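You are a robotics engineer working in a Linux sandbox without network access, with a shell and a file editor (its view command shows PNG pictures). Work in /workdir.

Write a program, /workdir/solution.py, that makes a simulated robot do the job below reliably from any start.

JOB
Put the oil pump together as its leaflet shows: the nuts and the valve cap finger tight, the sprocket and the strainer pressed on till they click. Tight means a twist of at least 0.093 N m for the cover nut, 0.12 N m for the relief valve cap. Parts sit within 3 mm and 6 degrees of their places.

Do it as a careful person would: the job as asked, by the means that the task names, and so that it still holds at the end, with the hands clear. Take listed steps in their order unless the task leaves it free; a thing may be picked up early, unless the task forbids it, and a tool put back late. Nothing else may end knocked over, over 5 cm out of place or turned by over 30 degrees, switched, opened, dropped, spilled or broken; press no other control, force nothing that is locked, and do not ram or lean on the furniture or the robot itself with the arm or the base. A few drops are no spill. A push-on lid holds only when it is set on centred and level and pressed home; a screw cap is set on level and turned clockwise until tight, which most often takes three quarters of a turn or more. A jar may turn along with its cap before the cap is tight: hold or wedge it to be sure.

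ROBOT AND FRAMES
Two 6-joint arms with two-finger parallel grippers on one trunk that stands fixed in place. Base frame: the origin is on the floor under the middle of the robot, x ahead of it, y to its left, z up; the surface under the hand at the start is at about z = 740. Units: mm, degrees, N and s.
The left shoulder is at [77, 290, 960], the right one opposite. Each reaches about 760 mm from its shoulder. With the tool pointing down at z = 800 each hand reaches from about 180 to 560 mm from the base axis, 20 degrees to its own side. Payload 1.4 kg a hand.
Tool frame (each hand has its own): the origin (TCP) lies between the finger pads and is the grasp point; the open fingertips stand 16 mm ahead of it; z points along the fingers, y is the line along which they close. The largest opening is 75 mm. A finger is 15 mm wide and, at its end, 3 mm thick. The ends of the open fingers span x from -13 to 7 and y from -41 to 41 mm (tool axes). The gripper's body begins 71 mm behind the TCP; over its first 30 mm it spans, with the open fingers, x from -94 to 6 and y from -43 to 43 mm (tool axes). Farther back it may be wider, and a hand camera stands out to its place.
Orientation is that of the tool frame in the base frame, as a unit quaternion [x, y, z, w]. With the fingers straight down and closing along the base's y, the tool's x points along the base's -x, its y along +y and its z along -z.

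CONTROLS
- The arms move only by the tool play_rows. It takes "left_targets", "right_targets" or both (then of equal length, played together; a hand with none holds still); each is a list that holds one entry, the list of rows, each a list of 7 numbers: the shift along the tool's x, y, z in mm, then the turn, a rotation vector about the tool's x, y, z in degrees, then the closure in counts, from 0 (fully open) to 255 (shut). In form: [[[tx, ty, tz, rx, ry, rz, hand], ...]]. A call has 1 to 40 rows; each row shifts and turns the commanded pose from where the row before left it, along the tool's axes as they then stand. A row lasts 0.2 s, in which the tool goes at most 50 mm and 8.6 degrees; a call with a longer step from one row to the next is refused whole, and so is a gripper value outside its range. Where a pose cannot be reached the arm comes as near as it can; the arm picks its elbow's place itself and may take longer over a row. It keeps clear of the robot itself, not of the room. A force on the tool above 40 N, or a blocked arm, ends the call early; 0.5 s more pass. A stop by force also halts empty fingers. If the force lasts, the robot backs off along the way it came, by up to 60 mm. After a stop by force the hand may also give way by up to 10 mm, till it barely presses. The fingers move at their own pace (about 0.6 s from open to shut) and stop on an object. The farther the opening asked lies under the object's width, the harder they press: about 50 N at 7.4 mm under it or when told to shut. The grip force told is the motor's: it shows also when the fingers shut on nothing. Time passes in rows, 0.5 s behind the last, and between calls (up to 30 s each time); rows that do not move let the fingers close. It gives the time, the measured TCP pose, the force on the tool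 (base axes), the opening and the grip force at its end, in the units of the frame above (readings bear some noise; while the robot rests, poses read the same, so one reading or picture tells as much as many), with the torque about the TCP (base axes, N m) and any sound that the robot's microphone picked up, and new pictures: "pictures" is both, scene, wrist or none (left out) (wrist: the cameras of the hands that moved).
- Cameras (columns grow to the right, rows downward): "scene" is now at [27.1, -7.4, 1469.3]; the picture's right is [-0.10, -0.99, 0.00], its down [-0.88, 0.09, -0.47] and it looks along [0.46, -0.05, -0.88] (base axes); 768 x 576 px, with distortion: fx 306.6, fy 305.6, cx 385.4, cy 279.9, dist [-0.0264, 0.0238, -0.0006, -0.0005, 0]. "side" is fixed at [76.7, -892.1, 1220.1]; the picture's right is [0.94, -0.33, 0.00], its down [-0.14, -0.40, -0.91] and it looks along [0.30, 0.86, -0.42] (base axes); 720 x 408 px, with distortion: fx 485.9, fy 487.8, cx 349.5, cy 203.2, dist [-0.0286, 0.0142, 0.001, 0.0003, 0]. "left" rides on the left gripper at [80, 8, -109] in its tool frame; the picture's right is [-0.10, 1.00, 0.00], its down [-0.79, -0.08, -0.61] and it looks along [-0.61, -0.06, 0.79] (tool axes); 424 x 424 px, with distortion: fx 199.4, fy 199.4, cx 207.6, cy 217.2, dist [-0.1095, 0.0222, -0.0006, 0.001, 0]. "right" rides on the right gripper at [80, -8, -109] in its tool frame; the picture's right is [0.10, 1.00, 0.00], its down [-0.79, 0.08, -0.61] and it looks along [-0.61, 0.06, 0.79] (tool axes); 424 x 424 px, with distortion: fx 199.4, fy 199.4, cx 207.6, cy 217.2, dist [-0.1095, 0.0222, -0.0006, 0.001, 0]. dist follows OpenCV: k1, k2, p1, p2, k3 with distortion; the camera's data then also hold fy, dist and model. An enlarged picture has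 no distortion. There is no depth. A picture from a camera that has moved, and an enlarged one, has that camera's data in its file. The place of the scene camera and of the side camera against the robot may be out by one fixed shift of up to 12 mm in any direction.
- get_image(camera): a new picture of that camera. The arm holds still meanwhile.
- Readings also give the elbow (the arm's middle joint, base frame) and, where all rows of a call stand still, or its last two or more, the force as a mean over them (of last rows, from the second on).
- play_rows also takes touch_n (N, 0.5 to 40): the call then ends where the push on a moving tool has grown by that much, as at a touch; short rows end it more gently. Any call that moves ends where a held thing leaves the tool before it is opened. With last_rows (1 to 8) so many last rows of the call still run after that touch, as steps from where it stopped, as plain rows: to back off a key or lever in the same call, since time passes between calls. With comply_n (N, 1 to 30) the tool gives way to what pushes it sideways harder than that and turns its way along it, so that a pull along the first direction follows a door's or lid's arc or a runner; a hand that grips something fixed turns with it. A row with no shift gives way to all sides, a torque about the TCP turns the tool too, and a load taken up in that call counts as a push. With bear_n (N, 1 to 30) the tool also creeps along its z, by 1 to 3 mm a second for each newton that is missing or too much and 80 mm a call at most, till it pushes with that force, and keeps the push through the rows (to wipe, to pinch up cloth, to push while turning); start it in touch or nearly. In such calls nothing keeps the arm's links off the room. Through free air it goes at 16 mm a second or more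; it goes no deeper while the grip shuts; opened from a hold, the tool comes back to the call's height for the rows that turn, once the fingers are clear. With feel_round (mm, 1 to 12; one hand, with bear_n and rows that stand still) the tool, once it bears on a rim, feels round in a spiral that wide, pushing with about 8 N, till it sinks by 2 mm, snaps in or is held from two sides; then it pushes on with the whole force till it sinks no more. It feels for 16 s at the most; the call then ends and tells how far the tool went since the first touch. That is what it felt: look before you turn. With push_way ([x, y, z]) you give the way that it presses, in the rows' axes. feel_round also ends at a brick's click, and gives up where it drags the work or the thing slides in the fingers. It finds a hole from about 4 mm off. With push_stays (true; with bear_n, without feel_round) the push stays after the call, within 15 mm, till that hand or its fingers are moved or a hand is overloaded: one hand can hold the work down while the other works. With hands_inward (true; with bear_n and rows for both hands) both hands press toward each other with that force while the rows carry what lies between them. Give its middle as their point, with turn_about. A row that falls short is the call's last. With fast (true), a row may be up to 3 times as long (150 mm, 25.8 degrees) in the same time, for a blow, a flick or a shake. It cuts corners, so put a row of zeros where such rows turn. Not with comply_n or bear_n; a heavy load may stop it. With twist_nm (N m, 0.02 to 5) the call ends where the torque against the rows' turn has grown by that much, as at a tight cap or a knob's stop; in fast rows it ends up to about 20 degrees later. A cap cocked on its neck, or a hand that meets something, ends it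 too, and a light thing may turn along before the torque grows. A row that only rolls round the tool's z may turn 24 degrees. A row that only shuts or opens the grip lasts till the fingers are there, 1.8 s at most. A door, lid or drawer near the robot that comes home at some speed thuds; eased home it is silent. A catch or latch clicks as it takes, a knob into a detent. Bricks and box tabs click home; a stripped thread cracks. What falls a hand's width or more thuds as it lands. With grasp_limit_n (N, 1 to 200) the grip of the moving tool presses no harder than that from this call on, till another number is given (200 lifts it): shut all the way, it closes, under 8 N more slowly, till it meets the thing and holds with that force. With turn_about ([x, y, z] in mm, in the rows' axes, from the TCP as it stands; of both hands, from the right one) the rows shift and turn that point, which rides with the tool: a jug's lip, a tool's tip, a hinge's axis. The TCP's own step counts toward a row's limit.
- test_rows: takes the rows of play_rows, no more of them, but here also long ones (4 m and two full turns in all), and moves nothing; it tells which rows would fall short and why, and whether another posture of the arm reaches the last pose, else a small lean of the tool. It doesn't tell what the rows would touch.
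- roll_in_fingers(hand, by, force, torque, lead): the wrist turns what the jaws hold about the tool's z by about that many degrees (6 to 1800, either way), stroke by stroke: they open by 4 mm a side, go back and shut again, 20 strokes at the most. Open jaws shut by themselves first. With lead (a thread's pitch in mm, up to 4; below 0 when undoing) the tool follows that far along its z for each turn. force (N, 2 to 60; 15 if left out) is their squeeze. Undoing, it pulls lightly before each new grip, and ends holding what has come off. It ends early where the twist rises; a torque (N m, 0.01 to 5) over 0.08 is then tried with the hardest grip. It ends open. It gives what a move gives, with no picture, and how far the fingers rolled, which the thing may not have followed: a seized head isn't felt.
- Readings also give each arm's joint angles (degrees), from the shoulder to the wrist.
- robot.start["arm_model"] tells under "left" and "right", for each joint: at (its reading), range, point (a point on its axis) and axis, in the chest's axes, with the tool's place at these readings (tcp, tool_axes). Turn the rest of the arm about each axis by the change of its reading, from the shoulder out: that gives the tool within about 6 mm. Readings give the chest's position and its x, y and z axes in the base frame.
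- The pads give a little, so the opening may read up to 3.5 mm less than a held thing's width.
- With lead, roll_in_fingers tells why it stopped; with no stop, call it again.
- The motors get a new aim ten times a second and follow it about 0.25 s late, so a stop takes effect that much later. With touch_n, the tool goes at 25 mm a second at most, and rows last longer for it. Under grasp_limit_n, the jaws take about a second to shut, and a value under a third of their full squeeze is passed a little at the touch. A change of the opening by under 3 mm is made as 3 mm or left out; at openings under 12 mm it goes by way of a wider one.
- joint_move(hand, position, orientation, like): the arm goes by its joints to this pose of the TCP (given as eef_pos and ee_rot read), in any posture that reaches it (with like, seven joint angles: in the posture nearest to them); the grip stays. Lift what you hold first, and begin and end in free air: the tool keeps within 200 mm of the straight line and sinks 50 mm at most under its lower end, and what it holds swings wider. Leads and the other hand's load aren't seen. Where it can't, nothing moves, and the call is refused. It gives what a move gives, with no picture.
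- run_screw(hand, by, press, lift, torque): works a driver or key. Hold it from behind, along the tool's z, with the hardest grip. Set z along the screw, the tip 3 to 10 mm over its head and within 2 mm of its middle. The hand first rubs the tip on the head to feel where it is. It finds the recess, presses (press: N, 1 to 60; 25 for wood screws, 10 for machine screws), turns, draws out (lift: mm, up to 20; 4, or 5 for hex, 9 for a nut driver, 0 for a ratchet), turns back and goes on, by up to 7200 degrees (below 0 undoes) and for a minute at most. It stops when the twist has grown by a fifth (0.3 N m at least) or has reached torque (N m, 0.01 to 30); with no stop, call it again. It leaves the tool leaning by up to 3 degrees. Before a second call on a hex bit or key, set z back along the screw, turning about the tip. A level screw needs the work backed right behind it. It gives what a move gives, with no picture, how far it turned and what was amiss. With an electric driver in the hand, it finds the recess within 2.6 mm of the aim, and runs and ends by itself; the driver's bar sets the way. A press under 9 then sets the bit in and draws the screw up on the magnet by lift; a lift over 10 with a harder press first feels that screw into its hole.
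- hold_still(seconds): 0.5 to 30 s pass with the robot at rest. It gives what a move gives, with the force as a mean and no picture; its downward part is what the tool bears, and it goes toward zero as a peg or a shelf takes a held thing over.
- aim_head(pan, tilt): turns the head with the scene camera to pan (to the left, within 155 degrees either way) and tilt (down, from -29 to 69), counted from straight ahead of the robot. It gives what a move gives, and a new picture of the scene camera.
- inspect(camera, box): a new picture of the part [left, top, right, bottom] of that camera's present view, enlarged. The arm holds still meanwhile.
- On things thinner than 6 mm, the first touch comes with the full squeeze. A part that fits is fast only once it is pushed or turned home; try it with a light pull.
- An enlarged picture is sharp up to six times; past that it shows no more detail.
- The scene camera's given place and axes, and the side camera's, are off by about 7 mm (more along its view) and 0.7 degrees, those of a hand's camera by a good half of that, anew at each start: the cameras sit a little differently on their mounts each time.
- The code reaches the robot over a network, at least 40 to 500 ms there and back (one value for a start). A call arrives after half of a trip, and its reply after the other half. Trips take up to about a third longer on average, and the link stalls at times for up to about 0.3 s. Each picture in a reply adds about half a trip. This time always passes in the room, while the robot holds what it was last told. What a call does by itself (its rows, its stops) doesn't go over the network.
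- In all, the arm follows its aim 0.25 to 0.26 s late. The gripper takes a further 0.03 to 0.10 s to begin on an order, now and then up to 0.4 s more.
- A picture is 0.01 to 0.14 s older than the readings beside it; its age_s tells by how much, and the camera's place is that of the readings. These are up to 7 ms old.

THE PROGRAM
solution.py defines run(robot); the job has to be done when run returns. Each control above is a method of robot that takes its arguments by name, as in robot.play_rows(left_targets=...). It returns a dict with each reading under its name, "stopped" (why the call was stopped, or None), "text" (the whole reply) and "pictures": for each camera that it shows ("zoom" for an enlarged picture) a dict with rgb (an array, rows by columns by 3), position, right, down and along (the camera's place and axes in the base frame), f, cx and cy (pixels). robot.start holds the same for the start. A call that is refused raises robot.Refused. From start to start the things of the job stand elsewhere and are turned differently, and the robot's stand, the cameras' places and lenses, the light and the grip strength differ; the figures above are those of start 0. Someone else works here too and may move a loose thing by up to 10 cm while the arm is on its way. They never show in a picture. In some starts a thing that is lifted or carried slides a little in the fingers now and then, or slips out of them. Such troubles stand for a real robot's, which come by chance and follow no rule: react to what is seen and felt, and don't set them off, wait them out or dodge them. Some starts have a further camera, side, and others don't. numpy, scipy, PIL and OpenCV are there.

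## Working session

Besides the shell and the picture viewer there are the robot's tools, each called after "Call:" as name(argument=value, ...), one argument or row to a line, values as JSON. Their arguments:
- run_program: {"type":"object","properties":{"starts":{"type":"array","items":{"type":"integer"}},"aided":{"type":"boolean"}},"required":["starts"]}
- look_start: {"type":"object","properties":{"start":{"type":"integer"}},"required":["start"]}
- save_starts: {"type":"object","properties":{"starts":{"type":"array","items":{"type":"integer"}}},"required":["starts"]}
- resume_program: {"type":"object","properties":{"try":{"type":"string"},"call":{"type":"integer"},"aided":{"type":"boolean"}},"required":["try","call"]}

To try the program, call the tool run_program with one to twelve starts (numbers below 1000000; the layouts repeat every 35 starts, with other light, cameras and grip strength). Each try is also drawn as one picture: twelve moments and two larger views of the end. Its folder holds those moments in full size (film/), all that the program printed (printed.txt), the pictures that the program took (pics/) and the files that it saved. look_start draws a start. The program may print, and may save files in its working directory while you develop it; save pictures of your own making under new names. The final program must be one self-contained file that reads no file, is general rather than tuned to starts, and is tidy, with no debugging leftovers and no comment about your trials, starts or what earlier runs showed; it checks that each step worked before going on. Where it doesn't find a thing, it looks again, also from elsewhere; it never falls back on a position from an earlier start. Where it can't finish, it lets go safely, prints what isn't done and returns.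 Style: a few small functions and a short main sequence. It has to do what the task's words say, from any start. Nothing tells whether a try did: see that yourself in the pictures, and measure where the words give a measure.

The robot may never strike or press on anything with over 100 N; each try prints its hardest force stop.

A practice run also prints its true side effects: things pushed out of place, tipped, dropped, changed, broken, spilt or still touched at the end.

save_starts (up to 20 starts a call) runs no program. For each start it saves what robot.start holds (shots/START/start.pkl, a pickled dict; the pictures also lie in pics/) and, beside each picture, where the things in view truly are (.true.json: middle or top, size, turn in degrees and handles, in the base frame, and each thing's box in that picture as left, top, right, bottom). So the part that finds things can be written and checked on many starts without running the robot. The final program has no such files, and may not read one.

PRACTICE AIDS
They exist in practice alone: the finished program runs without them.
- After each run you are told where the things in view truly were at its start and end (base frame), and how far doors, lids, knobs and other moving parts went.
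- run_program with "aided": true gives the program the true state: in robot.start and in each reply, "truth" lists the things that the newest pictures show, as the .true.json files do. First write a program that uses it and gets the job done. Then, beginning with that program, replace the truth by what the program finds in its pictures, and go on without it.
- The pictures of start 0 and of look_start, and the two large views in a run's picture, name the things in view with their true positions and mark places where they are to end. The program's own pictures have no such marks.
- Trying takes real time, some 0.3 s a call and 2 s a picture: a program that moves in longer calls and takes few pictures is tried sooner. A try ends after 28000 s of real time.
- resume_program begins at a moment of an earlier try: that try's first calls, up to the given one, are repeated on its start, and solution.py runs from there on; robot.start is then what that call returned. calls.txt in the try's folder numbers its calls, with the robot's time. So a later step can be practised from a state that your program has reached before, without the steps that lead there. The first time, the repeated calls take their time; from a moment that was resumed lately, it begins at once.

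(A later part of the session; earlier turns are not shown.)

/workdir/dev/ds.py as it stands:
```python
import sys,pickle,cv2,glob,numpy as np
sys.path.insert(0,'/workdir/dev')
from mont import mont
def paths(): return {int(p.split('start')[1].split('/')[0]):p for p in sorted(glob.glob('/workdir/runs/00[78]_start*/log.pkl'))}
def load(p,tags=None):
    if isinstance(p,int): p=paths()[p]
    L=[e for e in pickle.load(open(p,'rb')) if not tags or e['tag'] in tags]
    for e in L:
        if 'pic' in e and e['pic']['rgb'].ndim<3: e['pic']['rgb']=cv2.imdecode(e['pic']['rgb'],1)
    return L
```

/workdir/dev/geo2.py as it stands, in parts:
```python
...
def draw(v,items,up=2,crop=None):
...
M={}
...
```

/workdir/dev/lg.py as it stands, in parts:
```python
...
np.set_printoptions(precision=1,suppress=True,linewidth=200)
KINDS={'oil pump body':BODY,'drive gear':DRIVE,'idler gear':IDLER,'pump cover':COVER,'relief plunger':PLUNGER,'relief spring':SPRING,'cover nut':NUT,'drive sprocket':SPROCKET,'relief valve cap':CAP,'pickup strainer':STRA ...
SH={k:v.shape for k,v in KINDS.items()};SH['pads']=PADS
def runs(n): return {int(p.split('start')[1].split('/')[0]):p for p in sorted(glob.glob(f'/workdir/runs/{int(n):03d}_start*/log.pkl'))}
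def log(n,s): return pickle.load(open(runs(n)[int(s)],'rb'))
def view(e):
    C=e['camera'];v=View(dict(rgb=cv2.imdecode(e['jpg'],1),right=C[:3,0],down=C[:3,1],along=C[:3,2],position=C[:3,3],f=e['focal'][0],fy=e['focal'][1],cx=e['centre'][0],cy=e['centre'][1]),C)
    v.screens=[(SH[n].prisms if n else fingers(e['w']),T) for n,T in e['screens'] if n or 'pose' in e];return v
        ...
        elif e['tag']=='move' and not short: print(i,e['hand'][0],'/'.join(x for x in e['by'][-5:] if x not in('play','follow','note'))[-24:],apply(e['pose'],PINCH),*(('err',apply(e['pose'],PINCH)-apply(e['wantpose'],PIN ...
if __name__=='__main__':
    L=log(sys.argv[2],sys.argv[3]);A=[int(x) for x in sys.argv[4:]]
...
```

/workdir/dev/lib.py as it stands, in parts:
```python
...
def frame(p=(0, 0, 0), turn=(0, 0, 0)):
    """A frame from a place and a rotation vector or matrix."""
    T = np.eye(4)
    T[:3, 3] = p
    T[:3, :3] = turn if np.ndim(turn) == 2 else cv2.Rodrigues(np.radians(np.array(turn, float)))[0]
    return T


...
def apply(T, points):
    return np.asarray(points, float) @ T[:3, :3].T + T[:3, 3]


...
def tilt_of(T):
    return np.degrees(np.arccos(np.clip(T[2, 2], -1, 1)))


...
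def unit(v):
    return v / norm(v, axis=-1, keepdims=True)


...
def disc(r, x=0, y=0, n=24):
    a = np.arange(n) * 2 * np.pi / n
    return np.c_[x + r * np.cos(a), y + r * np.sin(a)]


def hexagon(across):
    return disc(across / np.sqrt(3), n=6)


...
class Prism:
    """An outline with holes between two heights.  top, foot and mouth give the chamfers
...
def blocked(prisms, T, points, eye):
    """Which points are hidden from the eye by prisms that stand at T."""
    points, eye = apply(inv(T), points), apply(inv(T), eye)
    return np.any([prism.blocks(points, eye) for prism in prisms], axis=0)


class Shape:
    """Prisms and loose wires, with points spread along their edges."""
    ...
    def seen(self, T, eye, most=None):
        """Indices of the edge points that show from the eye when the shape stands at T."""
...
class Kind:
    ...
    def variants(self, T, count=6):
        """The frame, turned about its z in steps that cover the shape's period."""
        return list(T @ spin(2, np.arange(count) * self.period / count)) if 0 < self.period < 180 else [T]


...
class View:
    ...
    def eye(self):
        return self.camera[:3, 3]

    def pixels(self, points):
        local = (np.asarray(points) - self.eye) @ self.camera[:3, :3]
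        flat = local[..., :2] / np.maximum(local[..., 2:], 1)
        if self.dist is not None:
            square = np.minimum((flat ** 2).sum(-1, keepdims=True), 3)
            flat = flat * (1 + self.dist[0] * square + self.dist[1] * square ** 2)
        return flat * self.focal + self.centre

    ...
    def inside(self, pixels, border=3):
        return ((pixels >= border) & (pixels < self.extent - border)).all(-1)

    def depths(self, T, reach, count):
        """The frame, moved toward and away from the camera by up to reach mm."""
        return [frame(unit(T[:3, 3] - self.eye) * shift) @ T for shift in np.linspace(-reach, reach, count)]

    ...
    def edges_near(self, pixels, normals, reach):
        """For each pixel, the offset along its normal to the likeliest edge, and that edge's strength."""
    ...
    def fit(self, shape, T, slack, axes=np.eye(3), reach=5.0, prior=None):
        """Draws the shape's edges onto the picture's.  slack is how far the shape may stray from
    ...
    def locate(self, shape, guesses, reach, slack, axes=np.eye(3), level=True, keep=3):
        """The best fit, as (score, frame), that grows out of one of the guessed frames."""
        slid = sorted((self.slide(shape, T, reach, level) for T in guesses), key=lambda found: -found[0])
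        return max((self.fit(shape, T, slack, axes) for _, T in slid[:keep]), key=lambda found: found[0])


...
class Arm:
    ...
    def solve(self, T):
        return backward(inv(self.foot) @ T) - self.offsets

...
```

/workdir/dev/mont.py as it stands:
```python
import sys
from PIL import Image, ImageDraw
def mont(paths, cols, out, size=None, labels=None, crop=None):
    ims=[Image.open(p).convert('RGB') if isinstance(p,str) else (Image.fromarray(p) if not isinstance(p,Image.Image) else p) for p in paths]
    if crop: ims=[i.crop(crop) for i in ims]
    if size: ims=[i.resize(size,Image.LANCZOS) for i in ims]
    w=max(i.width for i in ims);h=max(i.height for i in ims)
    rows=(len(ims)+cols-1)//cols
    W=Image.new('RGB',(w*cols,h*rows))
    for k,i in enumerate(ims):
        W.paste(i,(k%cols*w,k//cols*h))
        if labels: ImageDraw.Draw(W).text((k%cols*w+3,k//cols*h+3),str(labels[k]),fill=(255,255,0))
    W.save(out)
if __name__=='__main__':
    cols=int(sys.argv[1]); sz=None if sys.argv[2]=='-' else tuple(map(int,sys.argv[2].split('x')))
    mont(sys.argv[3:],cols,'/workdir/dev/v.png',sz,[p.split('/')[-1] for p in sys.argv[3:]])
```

View /workdir/dev/v.png

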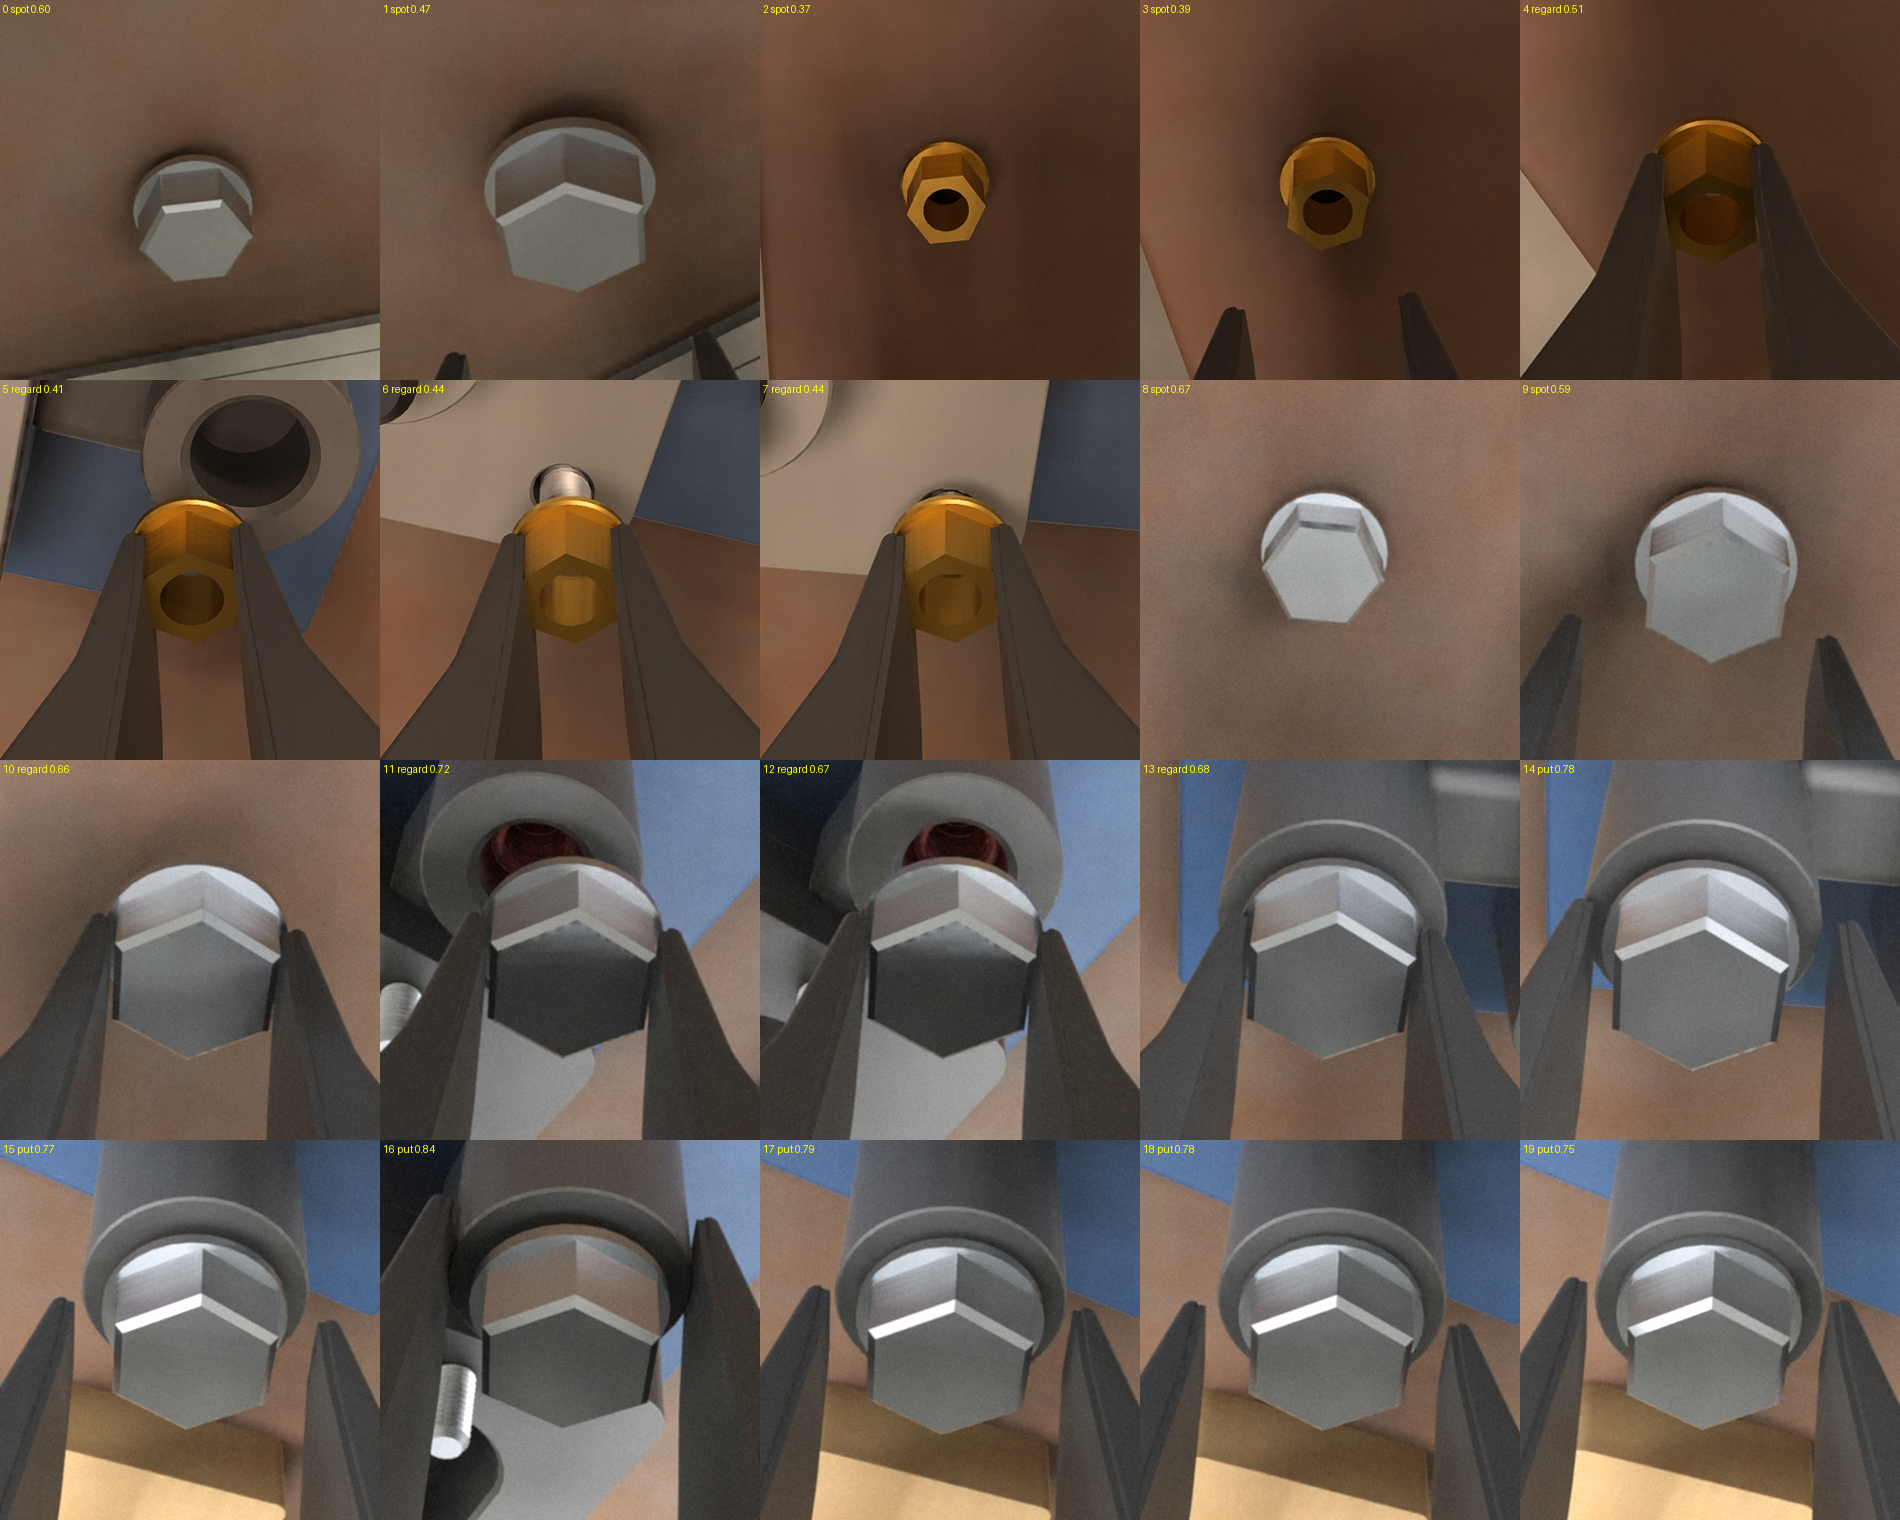

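```bash
cd /workdir/dev; export OPENBLAS_NUM_THREADS=1; cat > geo3.py <<'E'
from lg import *
import geo2
from geo2 import M,draw
def refine(make,p,fixed,obs,its=12,reach=2.0,sz=1.5):
    keys=[k for k in p if k not in fixed]
    for it in range(its):
        s=make(p);H=np.zeros((len(keys),)*2);g=np.zeros(len(keys));sc=[];alt=[];zs=[]
        for k in keys:
            s2=make({**p,k:p[k]+1e-4});alt.append((s2.points-s.points)/1e-4 if len(s2.points)==len(s.points) else np.zeros_like(s.points))
        for o in obs:
            v=o[0];o[1],o[2]=v.fit(s,o[2],(15,15,15,.7,.7,10) if o[3] else (15,15,15,3,3,10),reach=2.5);T=o[2];sc.append(o[1])
            k=s.seen(T,v.eye);P=apply(T,s.points[k]);ok=v.inside(v.pixels(P))
            for pr,st in v.screens: ok&=~blocked(pr,st,P,v.eye)
            k=k[ok];P=P[ok];px=v.pixels(P)
            al=v.pixels(P+.1*s.tangents[k]@T[:3,:3].T)-px;n=unit(al[:,::-1]*(1,-1)+1e-12)
            off,st=v.edges_near(px,n,reach*(2 if it<its//2 else 1))
            J=np.stack([((v.pixels(P+.01*d[k]@T[:3,:3].T)-px)*n).sum(1)/.01 for d in alt],1)
            c=apply(T,s.middle)
            K=np.stack([((v.pixels(apply(frame(c)@frame(.01*x[:3],.01*x[3:])@frame(-c),P))-px)*n).sum(1)/.01 for x in np.eye(6)],1)
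            w=st/(1+(off/(2 if it<its//2 else .8))**2)**1.5
            KK=K.T*w@K+np.diag(1/np.array([15,15,15,1,1,10.])**2);KJ=K.T*w@J
            H+=J.T*w@J-KJ.T@np.linalg.solve(KK,KJ);g+=J.T@(w*off)-KJ.T@np.linalg.solve(KK,K.T@(w*off))
            if o[3]: zs.append((v.eye[2]-740)/(v.eye[2]-T[2,3]))
        d=np.linalg.solve(H+np.eye(len(keys))*3,g)
        for k,x in zip(keys,d): p[k]+=float(np.clip(1.3*x,-.7,.7))
    print('scale',np.round(100*(np.array(zs)-1),1),'mean %.3f'%np.mean(zs));print({k:round(p[k],2) for k in p},np.round(sc,2).tolist());print({k:round(p[k]*np.mean(zs),2) for k in p})
    return p
if __name__=='__main__':
  ims=[];lab=[]
  for name in sys.argv[2].split(','):
    name=[k for k in M if name in k][0];make,p,fixed,per=M[name];s=make(p);obs=[]
    if name=='cover nut': p.update(af=13,h=13,rb=4.2);fixed=['af'];make=lambda p:Shape([Prism(0,p['t'],disc(p['r']),top=p['c']),Prism(p['t'],p['h'],hexagon(p['af']),holes=[disc(p['rb'])])],step=.8);p['r']=8.7;s=make(p)
    for r in sys.argv[1].split(','):
     for st in runs(r):
      for e in log(r,st):
        if e['tag']=='look' and e['fits'] and e['fits'][0][0]==name and e['by'][-1] in('spot','regard'):
            v=view(e);T=e['fits'][0][3];K=KINDS[name]
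            if tilt_of(T)>5: continue
            sc,T=v.locate(s,[g for d in v.depths(T,14,7) for g in K.variants(d,4)],8,(15,15,15,1,1,15),level=False,keep=4)
            obs.append([v,sc,T,e['by'][-1]=='spot'])
    print(name,len(obs));p=refine(make,p,fixed,obs);s=make(p)
    for o in obs[:4]: ims.append(draw(o[0],[(s,o[2])],3,1.15));lab.append(round(o[1],2))
  mont(ims,6,'v.png',(320,320),lab)
E
python3 geo3.py 14 nut,sprocket,cap,plunger,spring,strainer,"drive gear",idler,"pump cover"
```

```text
cover nut 7
scale [1.1 1.2 2.3] mean 1.016
{'t': 1.61, 'c': 0.42, 'h': 12.58, 'af': 13, 'rb': 4.32, 'r': 8.84} [0.75, 0.75, 0.8, 0.8, 0.72, 0.75, 0.76]
{'t': np.float64(1.64), 'c': np.float64(0.43), 'h': np.float64(12.78), 'af': np.float64(13.2), 'rb': np.float64(4.39), 'r': np.float64(8.98)}
drive sprocket 1
scale [4.9] mean 1.049
{'t': 4.72, 'r0': 21.81, 'w0': 2.78, 'w1': 0.75, 'r': 11.61, 'z1': 17.02, 'h': 18.93, 'c': 1.9} [0.75]
{'t': np.float64(4.95), 'r0': np.float64(22.89), 'w0': np.float64(2.92), 'w1': np.float64(0.79), 'r': np.float64(12.18), 'z1': np.float64(17.86), 'h': np.float64(19.87), 'c': np.float64(1.99)}
relief valve cap 8
scale [2.  2.3 0.8 0.9] mean 1.015
{'z0': 6.5, 'rs': 7.46, 'z1': 8.54, 'h': 19.42, 'af': 21.87, 'c': 1.05} [0.71, 0.81, 0.67, 0.66, 0.71, 0.72, 0.68, 0.75]
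{'z0': np.float64(6.6), 'rs': np.float64(7.57), 'z1': np.float64(8.67), 'h': np.float64(19.72), 'af': np.float64(22.2), 'c': np.float64(1.06)}
relief plunger 12
scale [-2.1 -1.7 -4.7 -3. ] mean 0.971
{'r': 8.32, 'c': -0.0, 'c2': -0.0} [0.66, 0.73, 0.57, 0.63, 0.64, 0.67, 0.79, 0.65, 0.73, 0.7, 0.84, 0.67]
{'r': np.float64(8.08), 'c': np.float64(-0.0), 'c2': np.float64(-0.0)}
relief spring 12
scale [ 0.8  0.3 -2.4 -2.3] mean 0.991
{'h': 25.85, 'ri': 4.96} [0.69, 0.66, 0.57, 0.52, 0.63, 0.53, 0.67, 0.59, 0.49, 0.53, 0.49, 0.36]
{'h': np.float64(25.62), 'ri': np.float64(4.92)}
pickup strainer 2
scale [1.1 1.5] mean 1.013
{'r': 8.99, 'c': 1.07, 'z0': 7.24, 'z1': 11.16, 'z2': 50.0, 'z3': 55.23, 'h': 67.5, 'c2': 1.38} [0.74, 0.71]
{'r': np.float64(9.11), 'c': np.float64(1.08), 'z0': np.float64(7.33), 'z1': np.float64(11.31), 'z2': np.float64(50.67), 'z3': np.float64(55.97), 'h': np.float64(68.4), 'c2': np.float64(1.4)}
drive gear 12
scale [-1.2 -0.7 -2.3 -2.4] mean 0.984
{'r0': 10.37, 'w0': 2.2, 'r1': 16, 'w1': 2.46, 'r2': 19.8, 'w2': 0.86, 'z0': 10.11, 'z1': 35.14, 'h': 84.34, 'rs': 6.31, 'cs': 1.62, 'r': 6.09, 'c': 1.64} [0.68, 0.64, 0.61, 0.59, 0.6, 0.43, 0.55, 0.51, 0.55, 0.53, 0.58, 0.45]
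{'r0': np.float64(10.2), 'w0': np.float64(2.17), 'r1': np.float64(15.74), 'w1': np.float64(2.42), 'r2': np.float64(19.48), 'w2': np.float64(0.84), 'z0': np.float64(9.94), 'z1': np.float64(34.57), 'h': np.float64(82.96), 'rs': np.float64(6.21), 'cs': np.float64(1.6), 'r': np.float64(5.99), 'c': np.float64(1.61)}
idler gear 3
scale [0.9 1.4] mean 1.011
{'r0': 10.37, 'w0': 2.12, 'r1': 15.63, 'w1': 2.67, 'r2': 19.52, 'w2': 0.95, 'h': 25, 'rb': 5.39, 'cb': 1.11} [0.71, 0.62, 0.58]
{'r0': np.float64(10.49), 'w0': np.float64(2.14), 'r1': np.float64(15.81), 'w1': np.float64(2.7), 'r2': np.float64(19.74), 'w2': np.float64(0.96), 'h': np.float64(25.29), 'rb': np.float64(5.45), 'cb': np.float64(1.12)}
pump cover 12
scale [1.  1.2 0.7 1.2] mean 1.010
{'t': 6.1, 'rc': 10.07, 'rh': 4.77, 'x0': 47.11, 'x1': -45.99, 'y1': 30.09, 'h': 28.26, 'r': 13.96, 'bx': -15.98, 'rb': 6.5} [0.84, 0.85, 0.88, 0.84, 0.85, 0.71, 0.82, 0.84, 0.87, 0.82, 0.82, 0.73]
{'t': np.float64(6.16), 'rc': np.float64(10.17), 'rh': np.float64(4.82), 'x0': np.float64(47.59), 'x1': np.float64(-46.45), 'y1': np.float64(30.39), 'h': np.float64(28.54), 'r': np.float64(14.1), 'bx': np.float64(-16.14), 'rb': np.float64(6.57)}
```

```bash
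cd /workdir/dev; export OPENBLAS_NUM_THREADS=1; python3 lg.py t 14 19 138 153 | cut -c1-190;  python3 lg.py t 14 19 180 193 | cut -c1-190; python3 lg.py t 14 28 160 246 | cut -c1-190
```

```text
138   down: at [ 1.3 -0.2 59. ] tilt 0.4 yaw 0 F [-0.1, 0.6, -2.2] Mz 0.03 w 26.6  
139 l sink/slide/slide [430.5  -8.2 816.1] err [-0.3 -0.4  5.2] F [0.2 0.5 0.6] Mz 0.0 w 26.6  
140   down: at [ 1.7 -0.5 52.2] tilt 0.6 yaw 0 F [0.2, 0.5, 0.6] Mz 0.0 w 26.6  
141 l sink/slide/slide [430.6  -8.3 815.8] err [ 0.  -0.1  6.3] F [1.1 0.3 4.2] Mz -0.02 w 26.6  
142   down: at [ 1.8 -0.5 51.9] tilt 0.4 yaw 0 F [1.1, 0.3, 4.2] Mz -0.02 w 26.6  
143 l put/bear [429.8  -8.4 814.6] F [2.2 2.1 5. ] Mz -0.11 w 26.6  {'the left tool went since the first touch': [-0.2, 0.2, -0.9]}
144   feel: at [ 2.4 -0.9 51.2] tilt 1.5 yaw 0 F [2.2, 2.1, 5.0] Mz -0.11 w 26.6  {'the left tool went since the first touch': [-0.2, 0.2, -0.9]}
145 l sink/slide/slide [429.6  -8.4 814.3] err [-0.2 -0.   4.8] F [1.5 1.6 7.4] Mz -0.07 w 26.6  
146   down: at [ 2.5 -1.1 51. ] tilt 1.7 yaw 0 F [1.5, 1.6, 7.4] Mz -0.07 w 26.6  
147 LOOK regard [('pump cover', 0.71, '[ 0.2  0.4  0.7  1.9 -0.2 -0.1]')]
148   end: at [ 1.6 -0.9 51.6] tilt 0.6 yaw 0 F [1.5, 1.6, 7.4] Mz -0.07 w 26.6  
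149 l put/let_go/open_to [429.2 -13.4 806.7] F [-3.4  3.2  2.9] Mz 0.04 w 36.6  
150 l sink/slide/slide [425.1 -11.9 823.4] err [ -4.1   1.5 -18.4] F [ 0.2  0.2 -0.7] Mz -0.01 w 36.6  
151 LOOK put [('pump cover', 0.83, '[ 0.7 -0.1 -2.   0.2 -0.1  0.2]')]
152   seen 0.83 [ 1.  -0.2 52.2  0.1  0.2  0.3]
180 nut left
181   over: at [-45.9  30.6  67.8] tilt 0.3 yaw 111 F [-1.0, 0.7, -1.2] Mz -0.03 w 12.0  
182 l sink/slide/slide [460.3  23.8 816.1] err [ 0.1 -0.2  7.1] F [ 2.7 -0.3  2.2] Mz 0.01 w 12.0  
183   try: at [-45.7  30.7  67.4] tilt 0.5 yaw 111 F [2.7, -0.3, 2.2] Mz 0.01 w 12.0  
184 l put/bear [460.3  23.8 816. ] F [ 2.9 -0.4  3.5] Mz 0.01 w 12.0  
185   bear: at [-45.7  30.7  67.3] tilt 0.5 yaw 111 F [2.9, -0.4, 3.5] Mz 0.01 w 12.0  
186 l put/bear [460.5  23.6 815.8] F [-2.5  1.6  3.1] Mz -0.02 w 12.0  
187   turn 10: at [-45.4  30.9  67. ] tilt 0.9 yaw 101 F [-2.5, 1.6, 3.1] Mz -0.02 w 12.0  
188 LOOK regard [('cover nut', 0.44, '[-0.1 -0.  -0.   0.4  1.2 -0. ]')]
189   end: at [-45.4  30.7  67. ] tilt 0.6 yaw 101 F [-2.5, 1.6, 3.1] Mz -0.02 w 12.0  
190 l put/let_go/open_to [459.5  23.7 807.8] F [0.  0.1 0.1] Mz 0.0 w 22.0  
191 TROUBLE the left arm cannot reach that far
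192 l open_to [459.7  23.4 806.1] F [ 0.8 -1.2  1.6] Mz 0.02 w 31.8  
160 LOOK aim [('oil pump body', 0.63, '[-0.1  0.1  0.   0.  -0.1  0.2]')]
161 r descend/slide/slide [ 484.3 -142.8  834.2] err [-1.6 -0.1 -0.2] F [ 1.   0.3 -0.5] Mz -0.04 w 23.9  
162 r descend/slide/slide [ 486.5 -142.6  830.8] err [ 0.6  0.2 -1.6] F [ 0.4  0.4 -0.1] Mz 0.05 w 23.9  
163 r descend/slide/slide [ 485.4 -143.2  829.9] err [-0.5 -0.5 -1. ] F [ 1.5  0.7 -0.2] Mz 0.0 w 23.9  
164 r descend/slide/slide [ 485.3 -143.   830. ] err [-0.6 -0.3 -0.9] F [0.1 0.1 0.1] Mz 0.02 w 23.9  
165 r descend/slide/slide [ 486.6 -143.3  831.6] err [ 0.7 -0.6  0.7] F [-0.8 -0.6 -0.6] Mz -0.03 w 23.9  
166 r descend/slide/slide [ 486.9 -141.3  832. ] err [1.  1.4 1.1] F [-0.2 -1.  -1.3] Mz 0.01 w 23.9  
167 valve cap right
168   over: at [92.5  1.1 76.5] tilt 0.2 yaw -30 F [-0.2, -1.0, -1.3] Mz 0.01 w 23.9  
169 r sink/slide/slide [ 488.  -141.   829.6] err [1.2 0.3 5.1] F [0.2 0.  0.2] Mz 0.03 w 23.9  
170   try: at [92.1  2.3 74.1] tilt 0.6 yaw -30 F [0.2, 0.0, 0.2] Mz 0.03 w 23.9  
171 r put/bear [ 486.  -143.2  825.7] F [ 0.6 -0.7  3.6] Mz 0.02 w 23.9  
172   bear: at [94.5  0.4 70.2] tilt 0.4 yaw -30 F [0.6, -0.7, 3.6] Mz 0.02 w 23.9  
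173 r put/bear [ 486.  -143.2  825.4] F [0.8 0.5 5.6] Mz 0.0 w 23.9  
174   bear10: at [94.5  0.4 69.9] tilt 0.5 yaw -30 F [0.8, 0.5, 5.6] Mz 0.0 w 23.9  
175 r put/bear [ 486.5 -143.6  823.8] F [ 0.1 -1.2 10.7] Mz 0.04 w 23.9  
176   turn 120: at [95.1  0.4 68.4] tilt 0.7 yaw -149 F [0.1, -1.2, 10.7] Mz 0.04 w 23.9  
177 LOOK regard [('relief valve cap', 0.68, '[ 0.1  0.   0.   0.4  1.2 -0.5]')]
178   end: at [95.   0.3 68.4] tilt 0.7 yaw -150 F [0.1, -1.2, 10.7] Mz 0.04 w 23.9  
179 r put/let_go/open_to [ 486.4 -143.6  824.6] F [0.1 0.5 0. ] Mz -0.02 w 33.8  
180 r sink/slide/slide [ 488.6 -142.3  818. ] err [  2.1   1.3 -41.7] F [-0.6 -0.2  0.3] Mz -0.01 w 33.8 stopped in row 2 (right hand): the force on the tool passed its limit at 40 N (the re
181 LOOK put [('relief valve cap', 0.78, '[ 2.  -1.4 -1.1  0.  -0.   0.3]')]
182   seen 0.78 [  95.4   -0.1   70.6   -0.     0.1 -149.5]
183   strokes right 180 lean 8
184 r put/open_to [ 488.6 -142.2  817.9] F [ 0.4 -0.7  0.3] Mz -0.02 w 33.8  {'stops so far': '1, the hardest at 40 N'}
185 r put/hover/travel [ 485.7 -147.7  847.6] F [0.6 1.1 0.8] Mz -0.01 w 33.8  {'stops so far': '1, the hardest at 40 N'}
186 r descend/slide/slide [ 486.5 -143.5  841.4] err [0.6 0.8 2.3] F [ 0.9 -0.2 -0.3] Mz -0.01 w 33.8  {'stops so far': '1, the hardest at 40 N'}
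187 r descend/slide/slide [ 487.3 -142.2  833.5] err [1.4 2.1 3.4] F [ 0.8  0.8 -0.1] Mz -0.04 w 33.8  {'stops so far': '1, the hardest at 40 N'}
188 r descend/slide/slide [ 486.  -143.8  828.6] err [0.1 0.5 1.6] F [-0.6 -0.1 -0.1] Mz -0.01 w 33.8  {'stops so far': '1, the hardest at 40 N'}
189 r put/open_to [ 486.2 -144.   828.5] F [0.2 1.1 1.5] Mz 0.0 w 23.9  {'stops so far': '1, the hardest at 40 N'}
190 r put/bear [ 486.2 -143.8  826.1] F [-3.6 -1.5  9.4] Mz 0.06 w 23.9  {'stops so far': '1, the hardest at 40 N'}
191   stroke 129 total 129: at [94.3  0.4 68.3] tilt 0.8 yaw 82 F [-3.6, -1.5, 9.4] Mz 0.06 w 23.9  {'stops so far': '1, the hardest at 40 N'}
192 r put/open_to [ 486.4 -143.6  827.7] F [ 0.6 -0.8  0.9] Mz 0.0 w 33.8  {'stops so far': '1, the hardest at 40 N'}
193 LOOK put [('relief valve cap', 0.77, '[ 0.6 -0.1 -1.8 -0.1  0.   0.3]')]
194   seen 0.77 [94.4 -0.1 70.3 -0.1 -0.1 81.8] exp yaw 82
195 r put [ 486.2 -147.1  795.8] F [-0.7 -0.8 -0.6] Mz 0.0 w 34.2  {'stops so far': '1, the hardest at 40 N'}
196 r put/slide/slide [ 485.  -145.5  821.5] err [-0.9 -1.3 -5.2] F [ 0.2 -0.4  0.3] Mz 0.0 w 33.8  {'stops so far': '1, the hardest at 40 N'}
197 r put/open_to [ 485.6 -145.4  821.4] F [-0.2 -1.1 -0.4] Mz 0.0 w 25.4  {'stops so far': '1, the hardest at 40 N'}
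198 r put/bear [ 485.3 -141.4  818.6] F [-1.6 -0.4 11.3] Mz 0.03 w 25.4  {'stops so far': '1, the hardest at 40 N'}
199   stroke -179 total -50: at [93.7 -1.  67.5] tilt 1.1 yaw -99 F [-1.6, -0.4, 11.3] Mz 0.03 w 25.4  {'stops so far': '1, the hardest at 40 N'}
200 r put/open_to [ 485.5 -140.9  820.1] F [-0.4 -0.3 -0.5] Mz 0.0 w 34.4  {'stops so far': '1, the hardest at 40 N'}
201 r put [ 485.7 -145.8  791.6] F [-4.6  0.7  0.5] Mz -0.39 w 34.4  {'stops so far': '1, the hardest at 40 N'}
202 r put/slide/slide [ 485.6 -146.8  808.5] err [ -0.3  -2.5 -18.3] F [-1.2 -0.3 -1.8] Mz -0.04 w 34.6 stopped in row 4 (right hand): the held thing left the tool; the commanded pose is now
203 r put/open_to [ 486.4 -146.   807.8] F [ 0.3  0.6 -0.6] Mz 0.06 w 33.5  {'stops so far': '1, the hardest at 40 N'}
204 r put/bear [ 486.2 -145.3  807.7] F [-1.6  0.6 -0.4] Mz -0.23 w 33.5 stopped in row 2 (right hand): the torque grew by the amount asked; the commanded pose is  {'stops so far': '1, the h
205   stroke 1 total -49: at [94.7 -0.3 70.2] tilt 0.2 yaw -100 F [-1.6, 0.6, -0.4] Mz -0.23 w 33.5 stopped in row 2 (right hand): the torque grew by the amount asked; the commanded pose is 
206 r put/open_to [ 486.1 -145.3  807.4] F [0.2 0.6 1. ] Mz -0.03 w 34.6  {'stops so far': '1, the hardest at 40 N'}
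207 LOOK put [('relief valve cap', 0.84, '[ 0.1  0.3 -2.7 -0.4 -0.1  3.3]')]
208   seen 0.84 [ 96.4   0.6  69.    0.4  -0.1 -96.9] exp yaw -100
209 r put [ 485.9 -145.   805.3] F [ 3.3  0.8 -0.2] Mz -0.03 w 34.6  {'stops so far': '1, the hardest at 40 N'}
210 r put [ 485.5 -144.7  805.1] F [ 1.3  0.6 -0.7] Mz -0.03 w 34.6  {'stops so far': '1, the hardest at 40 N'}
211 r put/slide/slide [ 484.5 -145.5  823.7] err [-1.4 -1.2 -1.8] F [ 0.4  0.2 -0.8] Mz 0.04 w 34.6  {'stops so far': '1, the hardest at 40 N'}
212 r put/open_to [ 486.1 -145.   823.7] F [ 0.2 -0.2  0.1] Mz 0.03 w 23.9  {'stops so far': '1, the hardest at 40 N'}
213 r put [ 485.9 -143.8  823.3] F [1.5 0.3 0.1] Mz 0.02 w 23.9  {'stops so far': '1, the hardest at 40 N'}
214   stroke -178 total -228: at [95.7  0.1 68.7] tilt 0.1 yaw 78 F [1.5, 0.3, 0.1] Mz 0.02 w 23.9  {'stops so far': '1, the hardest at 40 N'}
215 r put/open_to [ 485.9 -144.1  823.3] F [ 1.4  0.4 -0.9] Mz 0.02 w 33.8  {'stops so far': '1, the hardest at 40 N'}
216 LOOK put [('relief valve cap', 0.79, '[ 0.2 -0.8 -1.5 -0.1  0.1  3.2]')]
217   seen 0.79 [95.1 -0.4 69.1 -0.1 -0.  81.5] exp yaw 78
218 r put [ 488.1 -143.5  824.3] F [2.  0.  0.3] Mz -0.03 w 33.8  {'stops so far': '1, the hardest at 40 N'}
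219 r put/slide/slide [ 484.2 -145.3  825.5] err [-1.7 -1.  -0. ] F [1.1 0.1 0.3] Mz -0.01 w 33.8  {'stops so far': '1, the hardest at 40 N'}
220 r put/open_to [ 485.5 -144.   825.8] F [0.  1.  0.2] Mz -0.03 w 23.9  {'stops so far': '1, the hardest at 40 N'}
221 r put [ 486.2 -144.6  825. ] F [ 0.1 -0.6  0.9] Mz 0.06 w 23.9  {'stops so far': '1, the hardest at 40 N'}
222   stroke -180 total -407: at [95.4 -0.2 68.4] tilt 0.2 yaw -102 F [0.1, -0.6, 0.9] Mz 0.06 w 23.9  {'stops so far': '1, the hardest at 40 N'}
223 r put/open_to [ 485.5 -144.7  826.4] F [ 4.6  2.1 -0.4] Mz 0.01 w 33.8  {'stops so far': '1, the hardest at 40 N'}
224 LOOK put [('relief valve cap', 0.78, '[ 0.4 -1.1 -2.4 -0.2 -0.1  3.5]')]
225   seen 0.78 [ 95.4  -0.2  68.3   0.2  -0.1 -98.6] exp yaw -102
226 r put [ 488.7 -144.3  827.5] F [ 0.8  0.5 -0.2] Mz 0.0 w 33.8  {'stops so far': '1, the hardest at 40 N'}
227 r put/slide/slide [ 484.2 -146.   823. ] err [-1.7 -1.7 -1.7] F [ 1.5  0.9 -0.3] Mz 0.01 w 33.8  {'stops so far': '1, the hardest at 40 N'}
228 r put/open_to [ 486.  -145.3  823. ] F [2.1 0.1 0. ] Mz -0.03 w 23.9  {'stops so far': '1, the hardest at 40 N'}
229 r put [ 485.  -142.8  822.3] F [-0.3  0.2 -0.1] Mz 0.01 w 23.9  {'stops so far': '1, the hardest at 40 N'}
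230   stroke -180 total -587: at [95.1 -0.9 67.6] tilt 0.1 yaw 78 F [-0.3, 0.2, -0.1] Mz 0.01 w 23.9  {'stops so far': '1, the hardest at 40 N'}
231 r put/open_to [ 484.8 -142.5  823. ] F [ 0.7  0.5 -0.5] Mz -0.01 w 33.8  {'stops so far': '1, the hardest at 40 N'}
232 LOOK put [('relief valve cap', 0.75, '[ 0.  -1.1 -2.3 -0.1  0.1  4.1]')]
233   seen 0.75 [95.3 -0.5 67.5 -0.2  0.  82. ] exp yaw 78
234 r put [ 487.1 -145.8  824.5] F [ 0.2  0.1 -0.9] Mz 0.0 w 33.8  {'stops so far': '1, the hardest at 40 N'}
235 r put/slide/slide [ 484.9 -145.3  823.6] err [-1.  -1.  -0.3] F [1.7 0.  0. ] Mz -0.02 w 33.8  {'stops so far': '1, the hardest at 40 N'}
236 r put/open_to [ 486.  -144.7  823.7] F [3.2 1.4 0.4] Mz 0.0 w 23.9  {'stops so far': '1, the hardest at 40 N'}
237 r put [ 484.3 -144.2  823.1] F [0.1 0.3 1.1] Mz -0.15 w 23.9 stopped in row 15 (right hand): the torque grew by the amount asked; the commanded pose is {'stops so far': '1, the hardest a
238   stroke 109 total -478: at [95.4 -1.3 66.9] tilt 0.2 yaw -31 F [0.1, 0.3, 1.1] Mz -0.15 w 23.9 stopped in row 15 (right hand): the torque grew by the amount asked; the commanded pose is
239 r put/open_to [ 484.3 -144.3  823.2] F [ 0.5  0.6 -0.3] Mz -0.04 w 33.8  {'stops so far': '1, the hardest at 40 N'}
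240 LOOK put [('relief valve cap', 0.71, '[ 1.3 -0.2 -2.4 -0.  -0.1  4.6]')]
241   seen 0.71 [ 95.7  -0.1  66.7   0.1   0.  -26.5] exp yaw -31
242 r sink/slide/slide [ 483.2 -144.9  848.2] err [-1.1 -0.6 -5. ] F [-0.2  0.4 -0.4] Mz -0.02 w 33.8  {'stops so far': '1, the hardest at 40 N'}
243 r park/travel [ 170.2 -389.8 1013.5] F [-0.1 -0.9 -0.7] Mz -0.01 w 33.8  {'stops so far': '1, the hardest at 40 N'}
```

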